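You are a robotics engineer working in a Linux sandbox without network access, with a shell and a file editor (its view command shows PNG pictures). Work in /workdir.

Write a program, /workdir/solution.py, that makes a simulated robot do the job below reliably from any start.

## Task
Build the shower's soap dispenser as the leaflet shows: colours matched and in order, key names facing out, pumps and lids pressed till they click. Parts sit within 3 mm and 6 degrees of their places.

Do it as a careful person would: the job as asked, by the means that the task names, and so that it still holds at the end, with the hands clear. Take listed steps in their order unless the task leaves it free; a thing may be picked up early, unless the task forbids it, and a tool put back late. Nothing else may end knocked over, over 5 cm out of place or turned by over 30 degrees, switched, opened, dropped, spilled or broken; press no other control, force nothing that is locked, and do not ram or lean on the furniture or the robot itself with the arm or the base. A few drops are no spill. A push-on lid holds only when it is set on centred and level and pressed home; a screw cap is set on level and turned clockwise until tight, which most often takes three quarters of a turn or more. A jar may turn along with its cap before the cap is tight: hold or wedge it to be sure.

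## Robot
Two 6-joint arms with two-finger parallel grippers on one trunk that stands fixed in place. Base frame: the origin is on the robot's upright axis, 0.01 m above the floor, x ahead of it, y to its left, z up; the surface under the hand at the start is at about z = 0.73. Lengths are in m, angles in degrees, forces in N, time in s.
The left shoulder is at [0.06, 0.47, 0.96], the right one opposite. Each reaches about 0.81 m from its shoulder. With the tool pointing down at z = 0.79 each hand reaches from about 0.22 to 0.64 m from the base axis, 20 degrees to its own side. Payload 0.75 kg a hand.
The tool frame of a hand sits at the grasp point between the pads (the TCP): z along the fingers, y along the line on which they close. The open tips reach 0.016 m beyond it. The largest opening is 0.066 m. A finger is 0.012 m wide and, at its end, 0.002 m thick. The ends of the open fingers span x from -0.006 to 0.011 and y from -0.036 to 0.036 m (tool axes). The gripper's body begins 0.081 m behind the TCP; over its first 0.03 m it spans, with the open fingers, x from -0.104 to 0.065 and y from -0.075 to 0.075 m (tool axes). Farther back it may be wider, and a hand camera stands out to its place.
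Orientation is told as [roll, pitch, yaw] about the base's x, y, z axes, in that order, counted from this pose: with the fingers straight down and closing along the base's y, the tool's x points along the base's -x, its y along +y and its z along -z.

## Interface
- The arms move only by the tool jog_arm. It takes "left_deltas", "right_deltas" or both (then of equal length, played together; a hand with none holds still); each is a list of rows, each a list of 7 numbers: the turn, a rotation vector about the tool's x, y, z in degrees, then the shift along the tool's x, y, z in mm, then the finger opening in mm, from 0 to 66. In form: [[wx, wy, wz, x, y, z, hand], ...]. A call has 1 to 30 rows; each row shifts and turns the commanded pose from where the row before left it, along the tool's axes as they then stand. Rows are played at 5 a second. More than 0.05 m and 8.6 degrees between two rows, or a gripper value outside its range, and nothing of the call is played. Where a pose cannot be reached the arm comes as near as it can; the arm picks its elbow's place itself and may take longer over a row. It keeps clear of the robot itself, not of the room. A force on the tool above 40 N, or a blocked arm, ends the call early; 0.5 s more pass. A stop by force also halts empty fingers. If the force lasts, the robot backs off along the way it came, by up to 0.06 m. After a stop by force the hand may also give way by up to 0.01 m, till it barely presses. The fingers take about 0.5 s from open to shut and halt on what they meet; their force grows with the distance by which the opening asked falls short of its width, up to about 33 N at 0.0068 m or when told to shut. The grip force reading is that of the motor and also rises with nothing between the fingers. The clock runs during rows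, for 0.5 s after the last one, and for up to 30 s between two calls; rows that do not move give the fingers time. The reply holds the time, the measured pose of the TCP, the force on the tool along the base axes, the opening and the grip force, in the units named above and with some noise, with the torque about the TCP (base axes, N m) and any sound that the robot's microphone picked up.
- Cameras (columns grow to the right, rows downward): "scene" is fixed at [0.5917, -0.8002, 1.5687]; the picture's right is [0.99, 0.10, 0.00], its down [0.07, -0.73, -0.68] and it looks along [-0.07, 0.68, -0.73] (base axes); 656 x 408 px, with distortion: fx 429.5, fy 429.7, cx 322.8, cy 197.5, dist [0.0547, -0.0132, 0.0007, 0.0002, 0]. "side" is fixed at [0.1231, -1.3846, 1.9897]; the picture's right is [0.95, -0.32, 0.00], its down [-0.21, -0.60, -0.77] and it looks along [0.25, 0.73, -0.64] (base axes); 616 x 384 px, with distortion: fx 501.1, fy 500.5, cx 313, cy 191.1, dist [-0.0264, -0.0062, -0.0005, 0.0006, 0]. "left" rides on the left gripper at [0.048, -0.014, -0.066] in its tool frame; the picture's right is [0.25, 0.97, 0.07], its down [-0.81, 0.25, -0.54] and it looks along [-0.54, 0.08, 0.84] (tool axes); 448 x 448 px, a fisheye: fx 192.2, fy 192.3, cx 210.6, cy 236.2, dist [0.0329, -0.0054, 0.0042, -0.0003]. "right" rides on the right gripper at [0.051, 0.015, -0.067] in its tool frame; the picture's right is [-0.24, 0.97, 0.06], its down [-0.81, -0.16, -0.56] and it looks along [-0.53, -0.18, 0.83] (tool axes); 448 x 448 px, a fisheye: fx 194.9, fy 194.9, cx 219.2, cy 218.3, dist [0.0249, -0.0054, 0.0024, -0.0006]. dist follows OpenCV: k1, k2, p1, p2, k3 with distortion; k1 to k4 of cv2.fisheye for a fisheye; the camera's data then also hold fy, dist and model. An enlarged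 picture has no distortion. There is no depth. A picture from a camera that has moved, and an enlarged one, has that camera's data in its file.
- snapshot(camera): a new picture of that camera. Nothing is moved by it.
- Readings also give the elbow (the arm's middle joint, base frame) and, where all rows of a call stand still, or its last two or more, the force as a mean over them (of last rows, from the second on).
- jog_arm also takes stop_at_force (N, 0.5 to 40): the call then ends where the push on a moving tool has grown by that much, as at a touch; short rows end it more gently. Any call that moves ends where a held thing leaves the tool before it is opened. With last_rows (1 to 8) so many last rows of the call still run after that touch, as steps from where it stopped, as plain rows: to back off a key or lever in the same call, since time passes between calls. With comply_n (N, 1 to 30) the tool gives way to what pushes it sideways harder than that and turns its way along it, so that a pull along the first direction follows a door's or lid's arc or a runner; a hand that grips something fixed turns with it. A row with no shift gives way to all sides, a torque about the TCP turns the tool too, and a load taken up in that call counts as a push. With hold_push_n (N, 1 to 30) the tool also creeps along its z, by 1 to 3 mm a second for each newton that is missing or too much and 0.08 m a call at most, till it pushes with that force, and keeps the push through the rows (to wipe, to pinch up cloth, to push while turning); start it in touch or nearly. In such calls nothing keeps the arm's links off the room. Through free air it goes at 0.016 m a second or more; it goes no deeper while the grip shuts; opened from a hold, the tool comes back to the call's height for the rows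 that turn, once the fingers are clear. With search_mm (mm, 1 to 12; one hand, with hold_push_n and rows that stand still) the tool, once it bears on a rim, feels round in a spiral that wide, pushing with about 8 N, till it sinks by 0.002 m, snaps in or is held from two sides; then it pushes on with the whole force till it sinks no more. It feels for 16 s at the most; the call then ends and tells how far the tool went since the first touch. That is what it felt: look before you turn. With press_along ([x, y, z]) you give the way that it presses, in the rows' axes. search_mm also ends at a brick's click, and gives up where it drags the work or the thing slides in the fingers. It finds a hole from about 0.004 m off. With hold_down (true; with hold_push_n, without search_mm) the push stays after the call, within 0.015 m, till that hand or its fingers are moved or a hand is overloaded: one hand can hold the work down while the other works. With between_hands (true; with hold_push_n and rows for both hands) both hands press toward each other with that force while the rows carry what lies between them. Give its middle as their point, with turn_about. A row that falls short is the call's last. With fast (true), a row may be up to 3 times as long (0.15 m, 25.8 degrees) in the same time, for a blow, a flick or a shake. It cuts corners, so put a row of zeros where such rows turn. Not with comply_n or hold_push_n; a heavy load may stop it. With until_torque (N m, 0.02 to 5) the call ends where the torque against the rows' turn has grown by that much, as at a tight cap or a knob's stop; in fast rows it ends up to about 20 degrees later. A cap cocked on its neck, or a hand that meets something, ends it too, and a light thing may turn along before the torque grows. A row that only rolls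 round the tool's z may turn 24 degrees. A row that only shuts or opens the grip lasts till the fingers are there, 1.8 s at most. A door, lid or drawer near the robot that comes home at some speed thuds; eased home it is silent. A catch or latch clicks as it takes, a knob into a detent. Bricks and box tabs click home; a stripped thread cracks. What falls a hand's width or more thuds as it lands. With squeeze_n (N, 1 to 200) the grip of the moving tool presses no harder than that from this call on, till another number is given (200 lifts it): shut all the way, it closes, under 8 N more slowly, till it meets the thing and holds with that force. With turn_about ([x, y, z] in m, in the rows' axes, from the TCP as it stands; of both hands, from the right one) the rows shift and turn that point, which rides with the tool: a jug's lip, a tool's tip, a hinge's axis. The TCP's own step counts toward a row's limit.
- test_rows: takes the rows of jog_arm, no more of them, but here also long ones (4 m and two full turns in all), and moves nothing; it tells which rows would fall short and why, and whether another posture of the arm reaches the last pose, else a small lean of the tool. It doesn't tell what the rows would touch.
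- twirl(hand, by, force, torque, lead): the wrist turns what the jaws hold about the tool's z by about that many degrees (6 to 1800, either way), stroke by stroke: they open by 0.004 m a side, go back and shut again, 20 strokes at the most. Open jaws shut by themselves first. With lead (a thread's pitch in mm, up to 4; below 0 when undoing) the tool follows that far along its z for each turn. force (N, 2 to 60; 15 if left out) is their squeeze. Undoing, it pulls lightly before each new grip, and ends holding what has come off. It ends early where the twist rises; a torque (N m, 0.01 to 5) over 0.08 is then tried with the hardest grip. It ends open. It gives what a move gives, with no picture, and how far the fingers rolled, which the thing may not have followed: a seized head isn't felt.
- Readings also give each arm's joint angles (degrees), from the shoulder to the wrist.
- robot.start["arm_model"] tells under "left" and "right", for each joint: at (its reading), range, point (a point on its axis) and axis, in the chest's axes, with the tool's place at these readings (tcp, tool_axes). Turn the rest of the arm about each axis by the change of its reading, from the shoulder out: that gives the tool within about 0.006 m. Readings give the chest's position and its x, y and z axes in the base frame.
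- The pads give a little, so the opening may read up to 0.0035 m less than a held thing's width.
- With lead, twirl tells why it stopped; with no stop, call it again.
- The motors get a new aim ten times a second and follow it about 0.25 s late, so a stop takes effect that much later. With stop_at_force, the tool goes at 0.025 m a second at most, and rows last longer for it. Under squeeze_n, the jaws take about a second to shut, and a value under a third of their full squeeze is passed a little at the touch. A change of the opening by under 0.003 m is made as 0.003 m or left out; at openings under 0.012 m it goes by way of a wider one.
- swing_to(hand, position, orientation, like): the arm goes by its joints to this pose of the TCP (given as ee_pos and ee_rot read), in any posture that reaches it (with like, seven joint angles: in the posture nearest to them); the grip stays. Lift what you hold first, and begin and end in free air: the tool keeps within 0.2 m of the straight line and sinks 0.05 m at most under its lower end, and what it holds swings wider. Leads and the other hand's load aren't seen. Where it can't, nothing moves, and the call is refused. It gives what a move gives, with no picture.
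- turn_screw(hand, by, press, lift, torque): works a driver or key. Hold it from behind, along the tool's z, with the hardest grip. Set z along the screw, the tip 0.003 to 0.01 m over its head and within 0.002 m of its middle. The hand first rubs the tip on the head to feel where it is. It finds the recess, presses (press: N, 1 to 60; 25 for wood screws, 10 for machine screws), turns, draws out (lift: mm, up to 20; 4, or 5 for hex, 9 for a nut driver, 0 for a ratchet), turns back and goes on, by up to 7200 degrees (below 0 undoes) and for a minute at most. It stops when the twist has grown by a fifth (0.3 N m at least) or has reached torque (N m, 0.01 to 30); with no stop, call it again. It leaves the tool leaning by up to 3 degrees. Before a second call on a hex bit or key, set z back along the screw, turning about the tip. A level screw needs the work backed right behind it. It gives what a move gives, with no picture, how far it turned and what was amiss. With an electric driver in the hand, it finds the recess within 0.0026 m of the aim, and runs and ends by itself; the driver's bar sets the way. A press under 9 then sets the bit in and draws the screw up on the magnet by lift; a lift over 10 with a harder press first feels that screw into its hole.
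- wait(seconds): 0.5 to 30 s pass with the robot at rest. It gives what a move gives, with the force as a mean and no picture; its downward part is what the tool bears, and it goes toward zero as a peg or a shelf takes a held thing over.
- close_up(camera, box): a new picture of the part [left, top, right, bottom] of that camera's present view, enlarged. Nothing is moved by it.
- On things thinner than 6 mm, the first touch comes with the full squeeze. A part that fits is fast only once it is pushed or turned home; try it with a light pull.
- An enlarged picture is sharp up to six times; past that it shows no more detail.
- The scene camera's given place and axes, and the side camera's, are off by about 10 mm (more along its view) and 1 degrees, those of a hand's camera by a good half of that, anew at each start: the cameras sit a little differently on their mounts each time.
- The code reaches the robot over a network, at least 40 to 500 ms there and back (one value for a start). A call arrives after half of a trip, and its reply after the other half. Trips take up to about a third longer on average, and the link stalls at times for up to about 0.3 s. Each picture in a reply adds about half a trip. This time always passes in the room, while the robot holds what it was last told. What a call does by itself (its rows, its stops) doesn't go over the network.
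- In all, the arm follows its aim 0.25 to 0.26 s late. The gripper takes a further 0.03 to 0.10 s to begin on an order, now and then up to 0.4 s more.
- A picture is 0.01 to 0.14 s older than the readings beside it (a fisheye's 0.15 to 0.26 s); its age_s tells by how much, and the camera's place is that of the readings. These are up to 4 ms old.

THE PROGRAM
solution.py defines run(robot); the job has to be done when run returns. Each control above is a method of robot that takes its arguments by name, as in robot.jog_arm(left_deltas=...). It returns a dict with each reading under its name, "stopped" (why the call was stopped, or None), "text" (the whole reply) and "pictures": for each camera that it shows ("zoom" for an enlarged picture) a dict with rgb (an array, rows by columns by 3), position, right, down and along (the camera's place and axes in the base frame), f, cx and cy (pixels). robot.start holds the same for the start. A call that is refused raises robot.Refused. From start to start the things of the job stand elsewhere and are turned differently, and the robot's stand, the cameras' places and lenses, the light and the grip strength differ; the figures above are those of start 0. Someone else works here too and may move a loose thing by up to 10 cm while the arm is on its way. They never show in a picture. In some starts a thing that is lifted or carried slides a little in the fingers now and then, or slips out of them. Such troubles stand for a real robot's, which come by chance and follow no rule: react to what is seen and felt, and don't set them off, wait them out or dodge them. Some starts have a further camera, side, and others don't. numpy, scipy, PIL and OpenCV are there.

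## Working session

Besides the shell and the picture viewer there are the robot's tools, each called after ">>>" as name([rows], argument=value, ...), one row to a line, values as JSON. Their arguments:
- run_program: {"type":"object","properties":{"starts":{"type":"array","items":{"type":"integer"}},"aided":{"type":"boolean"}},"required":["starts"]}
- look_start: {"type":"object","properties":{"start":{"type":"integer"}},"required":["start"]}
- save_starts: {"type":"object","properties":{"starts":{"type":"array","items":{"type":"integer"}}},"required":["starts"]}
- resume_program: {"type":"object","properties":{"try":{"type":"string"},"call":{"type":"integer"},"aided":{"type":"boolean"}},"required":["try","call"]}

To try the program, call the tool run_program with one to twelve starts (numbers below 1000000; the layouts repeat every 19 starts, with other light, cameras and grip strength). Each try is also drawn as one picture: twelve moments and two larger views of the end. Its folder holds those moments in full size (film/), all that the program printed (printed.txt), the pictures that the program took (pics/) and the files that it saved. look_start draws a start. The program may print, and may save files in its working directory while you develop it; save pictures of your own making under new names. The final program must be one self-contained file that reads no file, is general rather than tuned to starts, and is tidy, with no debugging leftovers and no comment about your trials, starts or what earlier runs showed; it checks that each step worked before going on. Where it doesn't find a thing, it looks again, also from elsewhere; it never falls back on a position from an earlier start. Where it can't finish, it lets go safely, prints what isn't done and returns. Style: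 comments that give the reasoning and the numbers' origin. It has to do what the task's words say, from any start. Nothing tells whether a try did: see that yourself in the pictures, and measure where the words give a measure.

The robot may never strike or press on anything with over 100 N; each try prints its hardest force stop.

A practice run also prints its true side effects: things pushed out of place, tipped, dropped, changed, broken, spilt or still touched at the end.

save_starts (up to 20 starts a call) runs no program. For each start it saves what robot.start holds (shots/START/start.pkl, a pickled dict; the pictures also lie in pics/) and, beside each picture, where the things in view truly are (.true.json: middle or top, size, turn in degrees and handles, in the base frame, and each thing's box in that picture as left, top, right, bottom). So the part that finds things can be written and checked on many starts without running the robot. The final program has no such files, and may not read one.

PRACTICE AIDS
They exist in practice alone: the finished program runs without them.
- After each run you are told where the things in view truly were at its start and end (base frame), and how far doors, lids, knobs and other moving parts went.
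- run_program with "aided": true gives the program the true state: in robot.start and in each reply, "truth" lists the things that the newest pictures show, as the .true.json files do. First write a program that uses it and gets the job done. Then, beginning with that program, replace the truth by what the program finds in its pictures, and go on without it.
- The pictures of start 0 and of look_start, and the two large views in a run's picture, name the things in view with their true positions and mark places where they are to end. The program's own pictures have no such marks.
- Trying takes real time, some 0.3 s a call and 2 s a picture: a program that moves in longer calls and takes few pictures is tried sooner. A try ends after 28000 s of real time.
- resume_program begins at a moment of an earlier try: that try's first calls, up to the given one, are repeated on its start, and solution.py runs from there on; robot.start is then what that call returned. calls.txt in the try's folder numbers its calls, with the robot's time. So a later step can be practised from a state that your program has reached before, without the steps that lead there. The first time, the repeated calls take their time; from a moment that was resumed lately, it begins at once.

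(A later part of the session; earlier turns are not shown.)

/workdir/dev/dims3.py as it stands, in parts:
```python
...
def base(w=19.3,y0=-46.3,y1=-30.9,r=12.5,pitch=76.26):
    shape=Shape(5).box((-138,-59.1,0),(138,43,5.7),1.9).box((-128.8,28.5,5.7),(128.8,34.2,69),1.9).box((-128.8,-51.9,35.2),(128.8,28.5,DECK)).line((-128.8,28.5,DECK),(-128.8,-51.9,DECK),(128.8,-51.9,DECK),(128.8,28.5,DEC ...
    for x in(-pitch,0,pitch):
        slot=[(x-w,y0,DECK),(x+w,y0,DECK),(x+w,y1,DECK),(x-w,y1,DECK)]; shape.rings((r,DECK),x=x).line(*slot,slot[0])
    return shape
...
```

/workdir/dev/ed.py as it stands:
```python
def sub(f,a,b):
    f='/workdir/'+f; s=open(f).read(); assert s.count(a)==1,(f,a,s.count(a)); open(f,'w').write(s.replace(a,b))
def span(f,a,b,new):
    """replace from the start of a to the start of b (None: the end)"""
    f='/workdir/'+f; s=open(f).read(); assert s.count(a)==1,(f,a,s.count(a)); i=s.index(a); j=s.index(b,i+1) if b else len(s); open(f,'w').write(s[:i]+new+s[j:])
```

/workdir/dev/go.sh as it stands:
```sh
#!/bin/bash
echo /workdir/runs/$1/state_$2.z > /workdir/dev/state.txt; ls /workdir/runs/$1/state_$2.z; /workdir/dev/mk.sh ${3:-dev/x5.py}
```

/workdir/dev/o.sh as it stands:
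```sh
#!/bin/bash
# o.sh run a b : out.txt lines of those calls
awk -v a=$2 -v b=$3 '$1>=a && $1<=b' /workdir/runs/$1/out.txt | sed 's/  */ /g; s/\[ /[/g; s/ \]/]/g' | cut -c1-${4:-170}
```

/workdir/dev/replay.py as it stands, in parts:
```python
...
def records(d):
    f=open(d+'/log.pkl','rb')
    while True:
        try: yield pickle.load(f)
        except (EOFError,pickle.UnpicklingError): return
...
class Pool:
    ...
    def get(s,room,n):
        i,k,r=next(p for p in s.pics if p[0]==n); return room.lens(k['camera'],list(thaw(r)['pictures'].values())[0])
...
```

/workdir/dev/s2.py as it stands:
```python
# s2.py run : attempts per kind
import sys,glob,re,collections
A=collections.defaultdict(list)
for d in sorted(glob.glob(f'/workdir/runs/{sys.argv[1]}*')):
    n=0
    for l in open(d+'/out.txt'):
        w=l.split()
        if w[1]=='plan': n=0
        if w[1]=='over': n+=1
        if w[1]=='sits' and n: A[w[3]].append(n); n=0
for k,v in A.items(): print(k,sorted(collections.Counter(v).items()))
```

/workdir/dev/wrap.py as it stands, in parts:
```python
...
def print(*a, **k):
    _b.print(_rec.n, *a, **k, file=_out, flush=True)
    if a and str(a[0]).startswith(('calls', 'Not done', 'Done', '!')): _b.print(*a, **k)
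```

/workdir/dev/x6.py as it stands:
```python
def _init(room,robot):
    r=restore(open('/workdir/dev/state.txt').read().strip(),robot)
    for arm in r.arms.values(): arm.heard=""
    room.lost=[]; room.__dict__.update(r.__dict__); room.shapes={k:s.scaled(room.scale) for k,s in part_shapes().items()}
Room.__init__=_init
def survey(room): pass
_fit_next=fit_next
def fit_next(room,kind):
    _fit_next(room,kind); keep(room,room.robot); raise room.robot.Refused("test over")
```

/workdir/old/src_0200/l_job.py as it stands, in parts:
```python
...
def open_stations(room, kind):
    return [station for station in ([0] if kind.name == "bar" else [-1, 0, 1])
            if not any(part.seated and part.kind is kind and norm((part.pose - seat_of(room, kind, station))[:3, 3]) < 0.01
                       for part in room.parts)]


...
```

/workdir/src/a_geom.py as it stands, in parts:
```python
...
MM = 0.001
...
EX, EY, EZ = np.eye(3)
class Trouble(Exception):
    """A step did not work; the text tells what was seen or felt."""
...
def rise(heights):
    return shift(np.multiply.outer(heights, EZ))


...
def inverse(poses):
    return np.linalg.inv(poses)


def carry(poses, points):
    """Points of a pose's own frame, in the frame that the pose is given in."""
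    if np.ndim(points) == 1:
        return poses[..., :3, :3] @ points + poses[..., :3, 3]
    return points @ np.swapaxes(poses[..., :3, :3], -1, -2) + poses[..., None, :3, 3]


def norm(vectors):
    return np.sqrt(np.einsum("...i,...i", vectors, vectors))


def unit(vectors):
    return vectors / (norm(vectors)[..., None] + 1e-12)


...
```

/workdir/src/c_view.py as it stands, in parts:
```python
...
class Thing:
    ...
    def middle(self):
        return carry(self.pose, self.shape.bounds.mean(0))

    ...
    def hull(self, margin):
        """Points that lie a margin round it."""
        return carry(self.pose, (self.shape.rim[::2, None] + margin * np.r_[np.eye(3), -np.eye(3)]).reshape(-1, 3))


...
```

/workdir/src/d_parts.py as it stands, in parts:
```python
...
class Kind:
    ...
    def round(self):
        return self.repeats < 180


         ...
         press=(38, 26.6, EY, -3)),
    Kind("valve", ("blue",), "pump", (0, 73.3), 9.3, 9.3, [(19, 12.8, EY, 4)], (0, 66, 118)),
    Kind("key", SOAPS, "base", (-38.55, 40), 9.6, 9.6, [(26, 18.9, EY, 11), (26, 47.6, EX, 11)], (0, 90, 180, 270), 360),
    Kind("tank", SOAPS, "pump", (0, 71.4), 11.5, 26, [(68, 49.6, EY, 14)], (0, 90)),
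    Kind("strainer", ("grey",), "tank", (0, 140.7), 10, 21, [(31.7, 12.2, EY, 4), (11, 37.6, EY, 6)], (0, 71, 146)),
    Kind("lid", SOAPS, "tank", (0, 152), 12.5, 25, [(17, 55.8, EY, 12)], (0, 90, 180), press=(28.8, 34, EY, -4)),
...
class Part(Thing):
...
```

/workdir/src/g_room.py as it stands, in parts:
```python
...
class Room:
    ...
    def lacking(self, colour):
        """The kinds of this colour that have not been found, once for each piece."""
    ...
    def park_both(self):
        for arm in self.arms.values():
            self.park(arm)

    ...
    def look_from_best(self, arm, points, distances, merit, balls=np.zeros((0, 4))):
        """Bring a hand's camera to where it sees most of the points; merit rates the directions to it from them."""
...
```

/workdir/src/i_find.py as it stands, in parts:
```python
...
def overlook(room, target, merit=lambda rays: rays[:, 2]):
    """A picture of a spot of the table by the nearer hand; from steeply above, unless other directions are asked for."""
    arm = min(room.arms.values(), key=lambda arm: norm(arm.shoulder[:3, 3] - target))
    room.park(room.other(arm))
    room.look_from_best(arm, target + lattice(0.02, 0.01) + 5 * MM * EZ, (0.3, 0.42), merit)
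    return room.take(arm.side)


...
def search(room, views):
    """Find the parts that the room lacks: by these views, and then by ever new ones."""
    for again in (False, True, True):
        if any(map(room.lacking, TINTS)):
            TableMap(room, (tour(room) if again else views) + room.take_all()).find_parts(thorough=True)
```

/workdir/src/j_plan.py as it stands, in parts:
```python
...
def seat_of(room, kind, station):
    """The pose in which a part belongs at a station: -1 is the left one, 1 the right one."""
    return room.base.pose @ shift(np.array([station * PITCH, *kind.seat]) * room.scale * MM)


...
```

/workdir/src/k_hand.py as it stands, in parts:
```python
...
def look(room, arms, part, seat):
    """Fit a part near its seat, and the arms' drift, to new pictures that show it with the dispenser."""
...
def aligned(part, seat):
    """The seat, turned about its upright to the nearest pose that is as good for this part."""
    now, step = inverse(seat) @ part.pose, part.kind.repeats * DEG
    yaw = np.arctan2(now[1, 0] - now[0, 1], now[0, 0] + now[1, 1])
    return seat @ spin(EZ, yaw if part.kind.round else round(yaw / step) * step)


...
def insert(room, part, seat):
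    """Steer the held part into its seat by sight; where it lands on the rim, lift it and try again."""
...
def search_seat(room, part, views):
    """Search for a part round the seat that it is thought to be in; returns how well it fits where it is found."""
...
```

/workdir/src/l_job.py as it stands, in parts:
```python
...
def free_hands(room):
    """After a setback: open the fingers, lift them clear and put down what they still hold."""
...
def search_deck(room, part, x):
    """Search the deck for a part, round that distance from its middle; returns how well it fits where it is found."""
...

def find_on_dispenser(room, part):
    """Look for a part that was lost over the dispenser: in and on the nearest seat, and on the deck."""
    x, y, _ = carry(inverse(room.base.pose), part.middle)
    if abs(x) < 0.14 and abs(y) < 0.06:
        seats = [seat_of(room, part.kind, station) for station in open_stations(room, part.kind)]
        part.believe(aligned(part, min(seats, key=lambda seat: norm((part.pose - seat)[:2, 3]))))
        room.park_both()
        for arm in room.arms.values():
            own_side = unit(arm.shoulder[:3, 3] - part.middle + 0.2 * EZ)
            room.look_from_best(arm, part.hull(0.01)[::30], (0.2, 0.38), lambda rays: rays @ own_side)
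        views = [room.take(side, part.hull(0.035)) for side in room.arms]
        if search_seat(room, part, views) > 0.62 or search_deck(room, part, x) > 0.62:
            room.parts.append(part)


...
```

View /workdir/pics/a1.png

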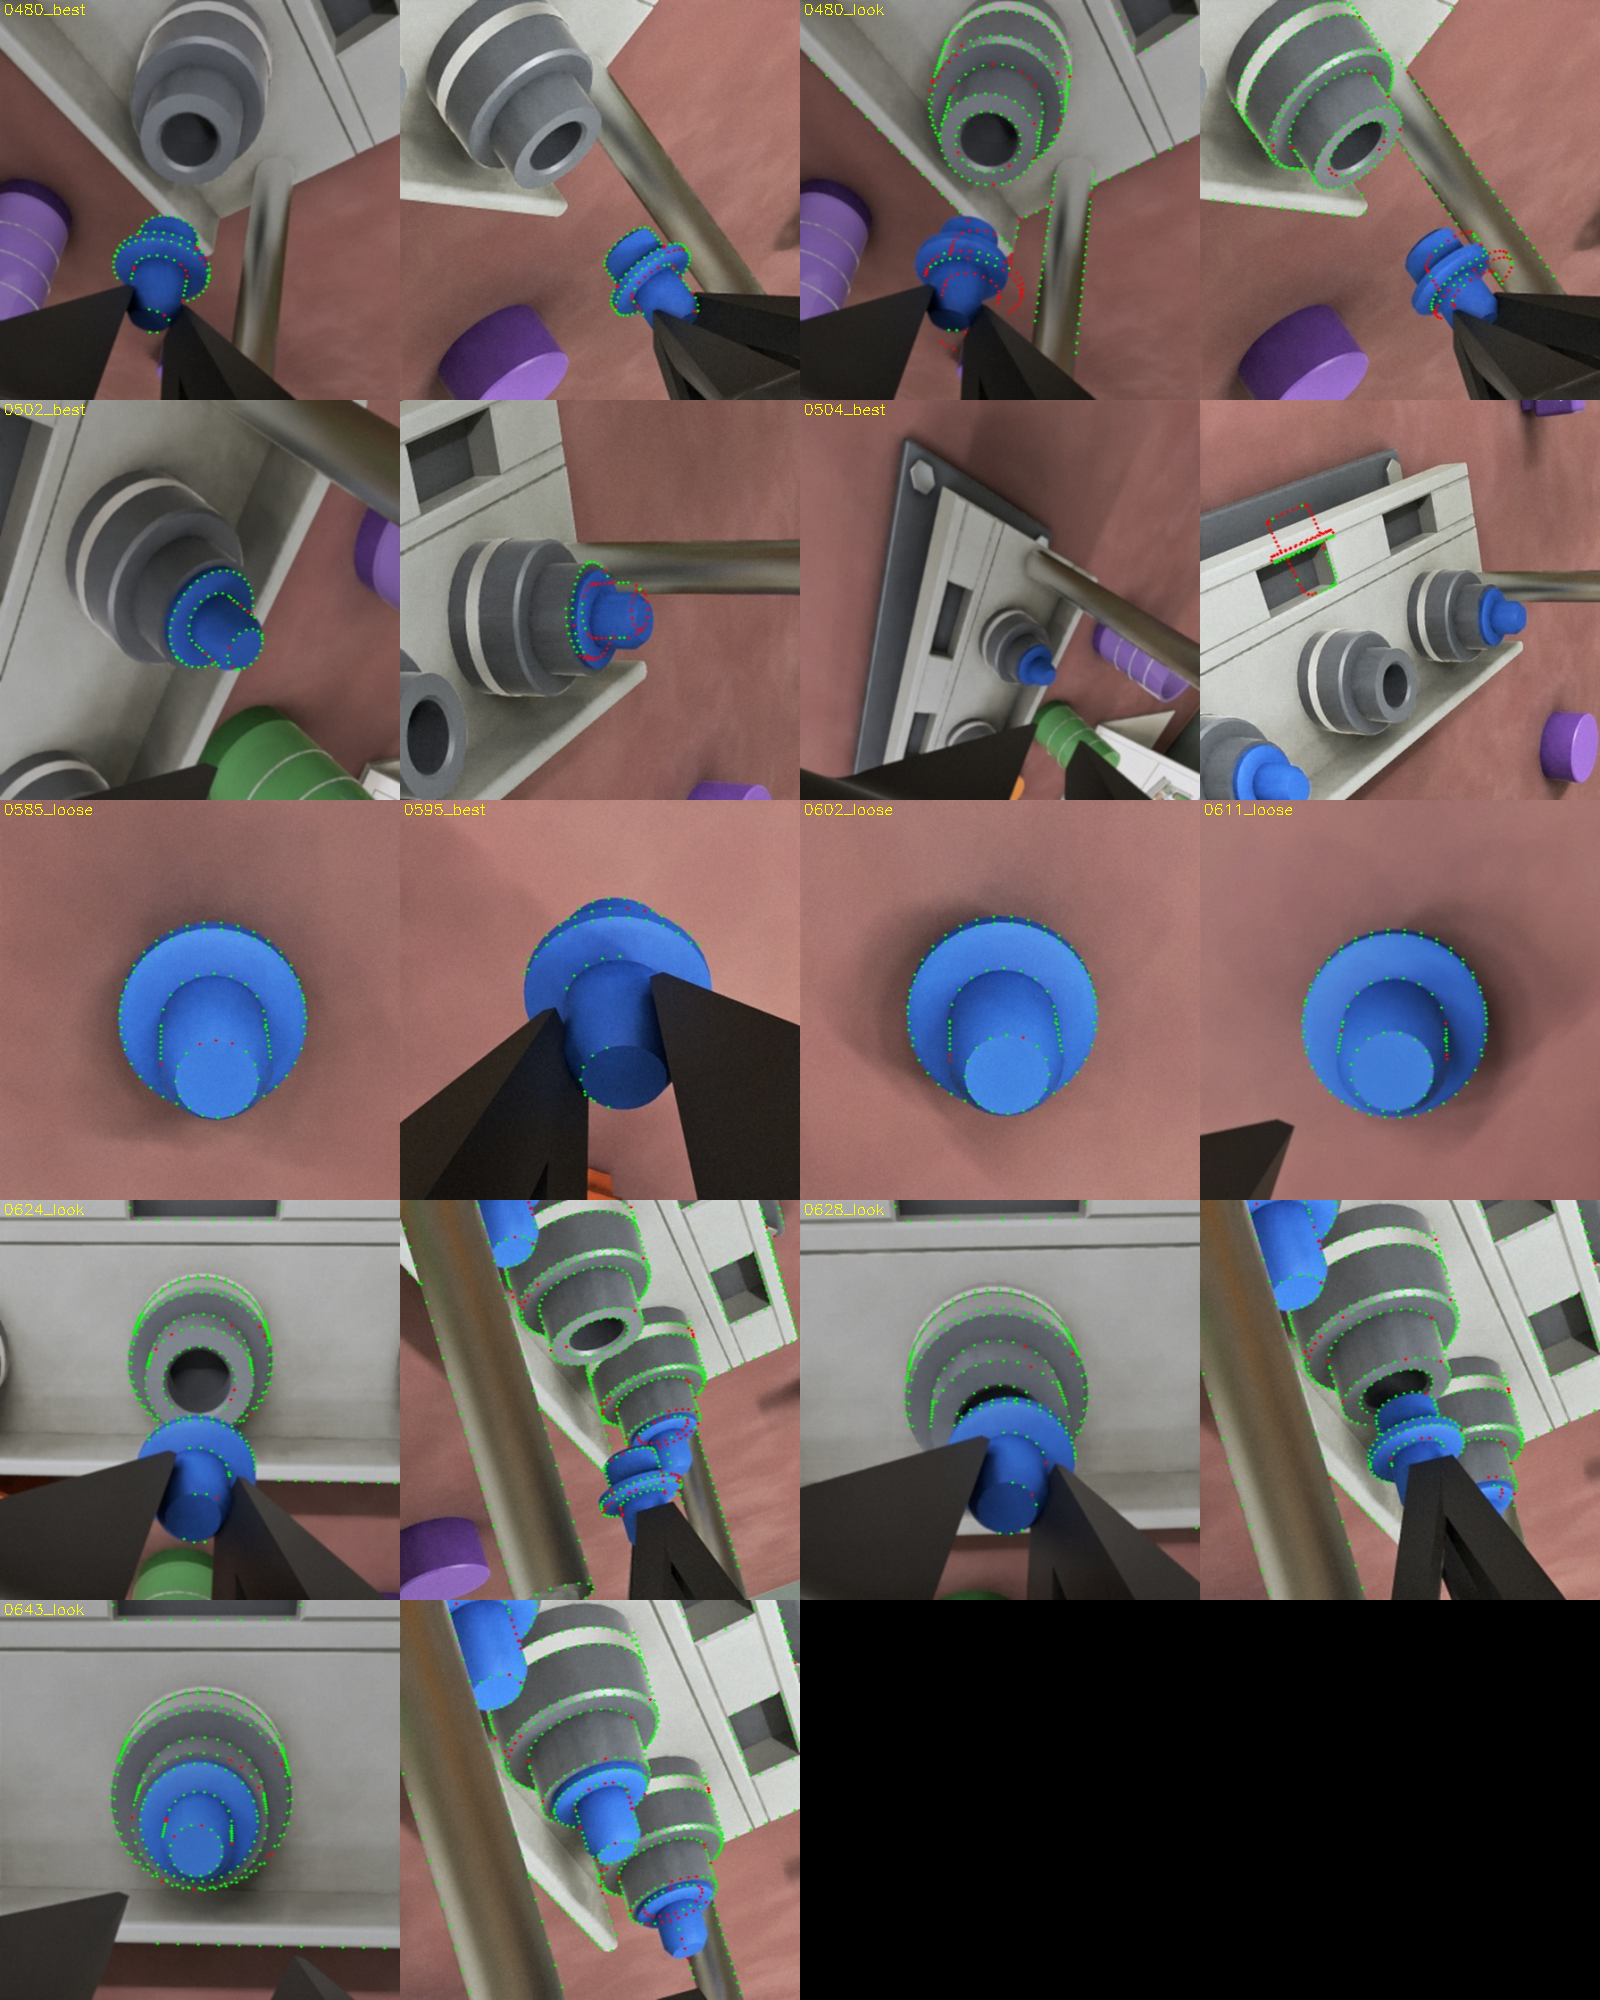

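```bash
cd /workdir && cat > /tmp/q.py <<'E'
import sys; sys.path.insert(0,'/workdir/dev')
from replay import *
for d,a,b in (('035_start141',1135,1139),):
    for i,(n,k,r) in enumerate(records('/workdir/runs/'+d)):
        if a<=i<=b and n!='close_up': print(i,n,len(k.get('right_deltas',[])),[l for l in r['text'].splitlines() if not l.startswith(('left','chest'))])
E
python3 /tmp/q.py
```

```text
1136 jog_arm 4 ['clock: 2416.3', 'right_ee_pos: [0.3676, 0.163, 0.7938]', 'right_ee_rot: [-2.9, -47.0, 98.7]', 'right_wrist_force: [-1.2, -3.4, 1.1]', 'right_torque: [-0.05, 0.02, 0.06]', 'right_grip_width: 0.03', 'right_grip_force: 0.0', 'right_joint angles: [56.8, 66.2, 0.0, 42.5, 44.2, 40.0, -67.5]', 'right_elbow: [0.224, -0.2199, 1.0261]', "right joints allow a turn about the tool's z of: [240.0, -100.0]"]
1137 jog_arm 6 ['clock: 2418.2', 'right_ee_pos: [0.3678, 0.1623, 0.7636]', 'right_ee_rot: [-2.7, -47.0, 98.4]', 'right_wrist_force: [-6.5, -9.1, 3.3]', 'right_torque: [-0.08, 0.02, 0.04]', 'right_grip_width: 0.03', 'right_grip_force: 0.1', 'right_joint angles: [56.7, 69.9, 0.0, 41.1, 46.4, 38.5, -70.0]', 'right_elbow: [0.2262, -0.217, 1.0067]', "right joints allow a turn about the tool's z of: [240.0, -100.0]"]
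1138 jog_arm 4 ['clock: 2419.4', 'right_ee_pos: [0.3683, 0.1627, 0.7582]', 'right_ee_rot: [-3.4, -47.4, 98.9]', 'right_wrist_force: [-1.6, -0.4, 1.3]', 'right_torque: [-0.06, 0.01, 0.03]', 'right_grip_width: 0.03', 'right_grip_force: 0.1', 'right_joint angles: [56.7, 70.5, 0.0, 41.2, 47.5, 37.6, -71.5]', 'right_elbow: [0.2259, -0.2171, 1.0039]', 'right hand out of reach, approached as far as the arm can: row 3 (row 3: joint 2 at its end (1 is at the shoulder); short by 0.006 m and 0.0 degrees)', "right joints allow a turn about the tool's z of: [240.0, -100.0]"]
1139 swing_to 0 ['clock: 2420.3', 'right_ee_pos: [0.3672, 0.1628, 0.7578]', 'right_ee_rot: [-3.2, -47.3, 99.0]', 'right_wrist_force: [-2.8, -3.8, 0.5]', 'right_torque: [0.04, -0.04, 0.0]', 'right_grip_width: 0.03', 'right_grip_force: 0.1', 'right_joint angles: [56.7, 70.5, 0.0, 41.1, 47.5, 37.9, -71.5]', 'right_elbow: [0.2259, -0.2171, 1.0039]']
```

```bash
cd /workdir && cat dev/s3.py; for p in 028 029 035; do python3 dev/s3.py $p; done 2>&1 | cut -c1-200 | head -60; dev/o.sh 030_start125 500 549 170 | grep -v lower
```

```text
# in-hand deviations and low matches
import glob,re,sys,numpy as np
for d in sorted(glob.glob(f'/workdir/runs/{sys.argv[1]}*')):
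    L=[re.sub(r' \]',']',re.sub(r'\[ ','[',re.sub(' +',' ',l))).strip() for l in open(d+'/out.txt') if ' TEXT ' not in l]
    o=[]; first=False
    for l in L:
        w=l.split()
        if w[1]=='plan': part=w[3]; first=True
        if w[1]=='look' and first:
            first=False; m=np.array(re.findall(r'\[(.*?)\]',l)[1].split(),float)
            if abs(m[:2]).max()>3 or abs(m[3:]).max()>2.5 and part!='bar': o.append(f'{w[0]} {part} {m}')
        if w[1]=='best' and not first: o.append(f'{w[0]} {part} best'+re.findall(r'\[.*?\]',l)[1])
    print(d[-3:],' | '.join(o))
101 519 valve [ 2.   0.3  1.1 -1.8  0.1  2.6] | 519 valve best[-0.2 0.2 -6.2 -0. -0.1 0.] | 523 valve best[0.6 0.2 -5.5 -0.1 0.1 -0.] | 1395 bar [-4.7  0.5 -0.9  2.5 -0.3 -3.9] | 1395 bar best[-3.6 -9
102 504 valve [ 1.4 -2.9 -0.6  0.4  0.3  4.4] | 542 valve [-0.4  1.1 -0.1 -1.2  0.3  2.7] | 981 strainer [ 0.2 -3.9  1.2 -0.9  0.1 -3. ]
103 507 valve [-0.7  0.3 -0.4 -1.7 -0.   2.7] | 512 valve best[-0.1 0.1 -5. -0. 0. -0.1] | 544 valve best[0.1 -0.1 2.9 0. 0. -0.] | 783 tank best[-0.1 0.1 2.1 0. -0. -0.]
104 
105 251 pump [ 0.1  5.1 -1.   3.1 -1.1  3.6] | 251 pump best[0.5 0.1 -6. -1.4 -0.8 0.5] | 642 key [ 0.5 -2.6 -0.2  1.6  0.4  2.7]
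106 452 valve [-0.4 -0.1  0.  -0.8  0.1  2.6] | 542 key [ 0.6 -4.5  0.5  1.8  0.1  1.9] | 622 key [ 0.5 -3.2  0.1 -0.1  0.1 -1.1]
107 396 pump best[1.2 -0.4 2.3 0.4 1.2 0.6] | 402 pump best[0.6 -0.3 -4.3 0.3 0.4 0.1] | 520 valve [ 0.1 -0.3 -0.1  3.6  0.4 -4.3] | 520 valve best[3. -9.9 0.6 2.1 0.6 0.1] | 523 valve best[-1.5 4.8 0
108 
109 
110 
111 441 valve best[0.6 -1.8 -5.1 0.6 -1.1 -1.2] | 444 valve best[0.2 -0.1 -12.8 -0. 0.3 0.] | 479 valve [-0.3 -4.1 -0.3 -0.7  0.1 -0.3] | 479 valve best[-4. 1.3 6.5 -0. -0.5 -0.4] | 570 key [-0.8  0.4
112 
113 
114 679 valve best[-0. -0.2 -2.5 0. -0. 0.] | 682 valve best[0.2 0. 2.9 -0. 0. -0.] | 749 key [1.3 3.1 1.  0.9 0.3 0.3] | 873 tank best[0.1 0.2 2.6 -0.3 0.3 -0.]
115 
116 
117 469 valve best[1.1 -1.3 -12.5 0.2 0. -3.8]
118 
119 470 key [ 0.1 -3.2 -0.2  1.   0.3  4.9] | 555 key [0.1 4.8 0.  0.1 0.4 3.6]
139 486 valve [ 0.2 -3.7 -0.1  0.2  0.1  0.1] | 486 valve best[-3. 2. -2.8 -0.4 -0.5 -0.3] | 528 key [-1.2  4.9 -0.3  1.3  1.2  0.4]
140 683 key [-0.3 -3.1 -0.9 -0.5  0.5 -0.8]
141 458 valve best[0. -0.3 2.5 0.1 0. 0.] | 560 key [-0.4 -2.9 -0.7  0.6  0.4  2.9] | 756 tank [ 0.  -4.7 -0.3  3.2  0.1  2. ] | 818 tank [-0.2 -0.9 -1.   2.3  0.1  3.4] | 1187 bar best[-0. -0.2 0.5 0
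142 607 key [-1.   3.3 -0.1 -1.4 -0.8  1.6]
143 
144 382 valve best[0.1 -0.1 3. -0. 0. 0.] | 511 key [-0.4  4.5  0.2 -0.5 -0.  -0. ] | 511 key best[-1.4 -0.1 1.4 -0.3 0.1 -0.1]
145 188 pump [0.3 3.4 0.3 2.  0.1 1.9] | 480 valve [-0.5  2.3  0.5  1.   3.2  0.8] | 480 valve best[-3.5 -1.3 -7.1 -1.9 -3.6 -3.9] | 502 valve best[-1.5 0.8 1.3 0.1 -0. 0.6] | 504 valve best[77. 3.2 5
146 
147 
148 780 tank [-0.   1.5  1.4  0.1  0.2  3.1]
149 366 valve best[0. -0.1 5.8 0. 0. -0.] | 399 valve best[0.1 -0.1 8.2 0. 0. 0.]
503 blue valve found [-0.2 0. 0. 0.2 2.1 1.9] 0.78
508 grip [0.2 -0.9 0.5] [0.6 -0.1 -0.3 0.1 -1.3 0.4] -1.1
515 best fit blue valve [0.64 0.65 0.61 0.68 0.64 0.67 0.61] [2.9 -2.1 -5.6 0.1 0.3 -0.4]
515 ! Setback: the right arm cannot go straight on from here 515
517 plan blue valve 5.7 moves 2 right grip 36 [0. 0.6]
523 best fit blue valve [0.69 0.64 0.7 0.7 0.74 0.74 0.61] [0.1 -0.8 -0. 0.4 -0.5 -0.8]
530 plan blue valve 2.8 moves 1 left grip 4 [0.3 0.5]
540 blue valve found [-0.2 0.1 0. -0.3 0.2 1.2] 0.91
545 grip [-0.3 -0.1 -0.] [0.1 -0.1 -0. -0.5 0.1 0.1] -1.1
549 TEXT heard: thud
549 TEXT stopped in row 13 (left hand): the held thing left the tool; the commanded pose is now the measured one
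```

```bash
cd /workdir && cat > dev/s4.py <<'E'
# how much shallower than planned the grips are
import glob,re,sys,numpy as np,collections
R=collections.defaultdict(list)
for d in sorted(glob.glob('/workdir/runs/029*')+glob.glob('/workdir/runs/028*')+glob.glob('/workdir/runs/035*') if len(sys.argv)<2 else glob.glob(f'/workdir/runs/{sys.argv[1]}*')):
    k=9
    for l in open(d+'/out.txt'):
        w=l.split(); B=[np.array(b.replace(',',' ').split(),float) for b in re.findall(r'\[([-0-9. ,]*)\]',l)]
        if w[1]=='plan': part=w[3]
        if w[1]=='grip': miss=B[0]; k=0; wd=float(w[-1])
        if w[1]=='look':
            k+=1
            if k==2: R[part].append((miss[2]+B[1][5],miss[0]+B[1][3],wd))
np.set_printoptions(suppress=True)
for p,v in R.items():
    v=np.array(v); print(p,len(v),*[np.percentile(c,[0,3,10,50,90,97,100]).round(1) for c in v.T])
E
python3 dev/s4.py
```

```text
pump 93 [-1.5 -1.  -0.5  0.4  1.   1.8  2.4] [-2.  -1.4 -1.   0.   1.   1.3  3. ] [-2.  -2.  -1.9 -1.6 -1.3 -1.2 -1.2]
valve 86 [-1.  -0.5 -0.1  1.   2.2  2.7  4.5] [-2.1 -1.6 -1.1 -0.4  0.2  0.6  1.1] [-1.9 -1.8 -1.6 -1.4 -1.2 -1.2 -1. ]
key 84 [-1.7 -1.5 -0.9  0.2  1.9  4.3  5. ] [-1.9 -1.4 -1.1  0.   0.9  1.2  2.1] [-1.4 -1.3 -1.3 -1.1 -0.8 -0.7 -0.7]
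tank 84 [-2.2 -1.5 -0.7  0.1  1.   2.   3.7] [-1.9 -1.4 -0.9 -0.1  0.9  1.5  3. ] [-2.3 -2.2 -2.1 -1.5 -0.9 -0.8 -0.8]
strainer 84 [-3.  -1.1 -0.7  0.   0.8  1.2  1.6] [-1.4 -1.  -0.8  0.   0.7  1.3  1.6] [-1.8 -1.6 -1.6 -1.5 -1.3 -1.2 -1.2]
lid 87 [-1.4 -1.2 -1.1 -0.1  0.6  1.1  1.7] [-1.6 -1.1 -0.8  0.2  1.   1.2  2.3] [-2.6 -2.4 -2.3 -1.6 -1.1 -1.  -0.9]
bar 30 [-4.4 -3.4 -1.5  1.   3.1  3.6  4. ] [-5.6 -4.8 -2.5  0.7  3.3  4.7  6.7] [0.5 0.6 0.7 0.9 1.  1.1 1.2]
```

```bash
cd /workdir && cat > /tmp/e2.py <<'E'
import sys; sys.path.insert(0,'/workdir/dev')
from ed import *
sub('src/d_parts.py','[(19, 12.8, EY, 4)]','[(19, 12.8, EY, 5.5)]')
sub('src/d_parts.py','[(31.7, 12.2, EY, 4),','[(31.7, 12.2, EY, 5),')
span('src/l_job.py','def find_on_dispenser(room, part):','def fit_next(','''def find_on_dispenser(room, lost):
    """Look for a part that was lost over the dispenser: in and on the nearest seat, and on the deck."""
    x, y, _ = carry(inverse(room.base.pose), lost.middle)
    if abs(x) < 0.14 and abs(y) < 0.06 and lost.kind in room.lacking(lost.colour):
        seats = [seat_of(room, lost.kind, station) for station in open_stations(room, lost.kind)]
        seat = aligned(lost, min(seats, key=lambda seat: norm((lost.pose - seat)[:2, 3])))
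        part = Part(lost.kind, lost.colour, lost.shape, seat)
        room.park_both()
        for arm in room.arms.values():
            own_side = unit(arm.shoulder[:3, 3] - part.middle + 0.2 * EZ)
            room.look_from_best(arm, part.hull(0.01)[::30], (0.2, 0.38), lambda rays: rays @ own_side)
        views, _ = look(room, room.arms.values(), part, rise(part.kind.clear * MM) @ seat)
        if search_seat(room, part, views) > 0.6 or search_deck(room, part, x) > 0.6:
            room.parts.append(part)


def recover(room, kind):
    """Free the hands, and find again what has been lost or is needed now."""
    free_hands(room)
    room.lost = [part for part in room.lost if part.kind in room.lacking(part.colour)]
    if room.lost or not any(part.kind is kind for part in room.loose):
        views = []
        for part in room.lost:
            views.append(overlook(room, np.r_[part.middle[:2], room.table + 0.05]))
            find_on_dispenser(room, part)
        room.park_both()
        search(room, views)
    if not any(part.kind is kind for part in room.loose):
        raise Trouble(f"no further {kind.name} is to be seen")


''')
E
python3 /tmp/e2.py; dev/go.sh 035_start145 483 dev/x6.py
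```

```text
/workdir/runs/035_start145/state_483.z
```

>>> resume_program(try="035_start145", call=483)

```text
start 145: the program ran to its end; ended at 1197 s after 58 calls; force stops 0; side effects: none; picture: runs/036_start145/film.png
truly, at the start (base frame, m): check valve middle [0.515, -0.041, 0.755], turned -124.0 degrees; green push key middle [0.333, 0.438, 0.761], turned -160.0 degrees; green soap tank middle [0.59, 0.284, 0.787], turned 153.0 degrees; filling strainer middle [0.527, 0.764, 0.76], turned 54.0 degrees; check valve middle [0.364, -0.122, 0.755], turned -118.0 degrees; orange push key middle [0.37, 0.055, 0.761], turned -162.0 degrees; orange soap tank middle [0.34, 0.765, 0.787], turned 142.0 degrees; filling strainer middle [0.493, 0.081, 0.76], turned -71.0 degrees; check valve middle [0.525, -0.171, 0.755], turned -175.0 degrees; purple push key middle [0.395, 0.581, 0.761], turned -4.0 degrees; purple soap tank middle [0.616, 0.386, 0.787], turned 148.0 degrees; filling strainer middle [0.441, -0.04, 0.76], turned 10.0 degrees; lock bar middle [0.309, 0.249, 0.749], turned 79.0 degrees; soap pump middle [0.288, -0.107, 0.761], turned -155.0 degrees; green tank lid middle [0.581, 0.09, 0.756], turned 30.0 degrees; soap pump middle [0.477, 0.499, 0.761], turned -163.0 degrees
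truly, at the end (base frame, m): check valve middle [0.458, 0.22, 0.825], turned -146.0 degrees; green push key middle [0.333, 0.438, 0.761], turned -160.0 degrees; green soap tank middle [0.59, 0.284, 0.787], turned 153.0 degrees; filling strainer middle [0.527, 0.764, 0.76], turned 54.0 degrees; check valve middle [0.461, 0.369, 0.825], turned -28.0 degrees; orange push key middle [0.37, 0.055, 0.761], turned -162.0 degrees; orange soap tank middle [0.34, 0.765, 0.787], turned 142.0 degrees; filling strainer middle [0.493, 0.081, 0.76], turned -71.0 degrees; check valve middle [0.525, -0.171, 0.755], turned -175.0 degrees; purple push key middle [0.395, 0.581, 0.761], turned -4.0 degrees; purple soap tank middle [0.616, 0.386, 0.787], turned 148.0 degrees; filling strainer middle [0.441, -0.04, 0.76], turned 10.0 degrees; lock bar middle [0.309, 0.249, 0.749], turned 79.0 degrees; soap pump middle [0.46, 0.294, 0.798], turned -9.0 degrees; green tank lid middle [0.581, 0.09, 0.756], turned 30.0 degrees; soap pump middle [0.462, 0.368, 0.798], turned -151.0 degrees
Not done, since test over. Steps left: valve, key, tank, strainer, lid, bar.
calls 541 wall 74 in calls 69 cpu 5 clock 1197 MB 182
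```

```bash
cd /workdir && dev/o.sh 036_start145 0 2000 170 | grep -v -E "lower|press" | head -30; python3 dev/s2.py 035 | cut -c1-220
```

```text
502 look [0. 0. 0. 0. 0. -9.3] moved [0. 0. 0. 0. 0. 0.] [0.8, 0.74] 0.81
502 best fit blue valve [0.84 0.83 0.82 0.82 0.8 0.82 0.83] [0.1 -0. -4.7 0.1 0.1 0.1]
507 plan blue valve 2.6 moves 1 left grip 1 [0.3 0.3]
510 blue valve found [-0.1 0. 0. 0.2 0.1 1.8] 0.87
514 grip [-0. -0. -0.6] [-0.1 -0.1 -0.2 -0.3 0.2 -0.6] -1.2
522 caught drift right [3. -0.4 -2.8] 216.93725490196078 172.1686274509804
522 look [0.8 -0.6 0. -0.3 0.2 44.] moved [0.1 0.9 0. -0.7 0.1 1.7] [0.7, 0.72] 0.9
525 look [-0. -0.3 -0. -0.4 -0.8 12.9] moved [-0.3 1.2 -0.1 -0.6 0.2 1.4] [0.71, 0.74] 0.92
526 over [-0. -0.3 -0. -0.5 0.1 10.8]
536 look [0.1 -0.5 -0. 0.4 0.4 0.1] moved [0.5 -0. 0. -0.3 0.4 0.1] [0.82, 0.75] 0.92
536 sits blue valve [0.1 -0.5 -0. 0.4 0.4 0.1]
536 Not done, since test over. Steps left: valve, key, tank, strainer, lid, bar.
541 calls 541 wall 74 in calls 69 cpu 5 clock 1197 MB 182
pump [(1, 18), (2, 10), (3, 2), (4, 1), (7, 1), (9, 1)]
valve [(1, 25), (2, 6), (7, 1)]
key [(1, 23), (2, 2), (3, 1), (4, 1), (5, 1), (8, 2)]
tank [(1, 28), (2, 1), (3, 1)]
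strainer [(1, 30)]
lid [(1, 27), (2, 3)]
bar [(1, 9), (2, 1)]
```

```bash
cd /workdir && ls && cat dev/mk.sh && wc -l src/*.py && grep -n "#DEV" src/*.py | wc -l
```

```text
dev
old
pics
runs
shots
solution.py
src
start0
#!/bin/bash
# mk.sh [extra run file]: dev build
cd /workdir; cat src/*.py $1 dev/wrap.py > solution.py; python3 -m pyflakes solution.py 2>/dev/null | grep -v redefinition; python3 -c "import ast;ast.parse(open('solution.py').read())"
    86 src/a_geom.py
   153 src/b_shape.py
   271 src/c_view.py
   114 src/d_parts.py
    59 src/e_kin.py
   199 src/f_arm.py
   208 src/g_room.py
   100 src/h_calib.py
   240 src/i_find.py
   225 src/j_plan.py
   321 src/k_hand.py
   149 src/l_job.py
  2125 total
26
```

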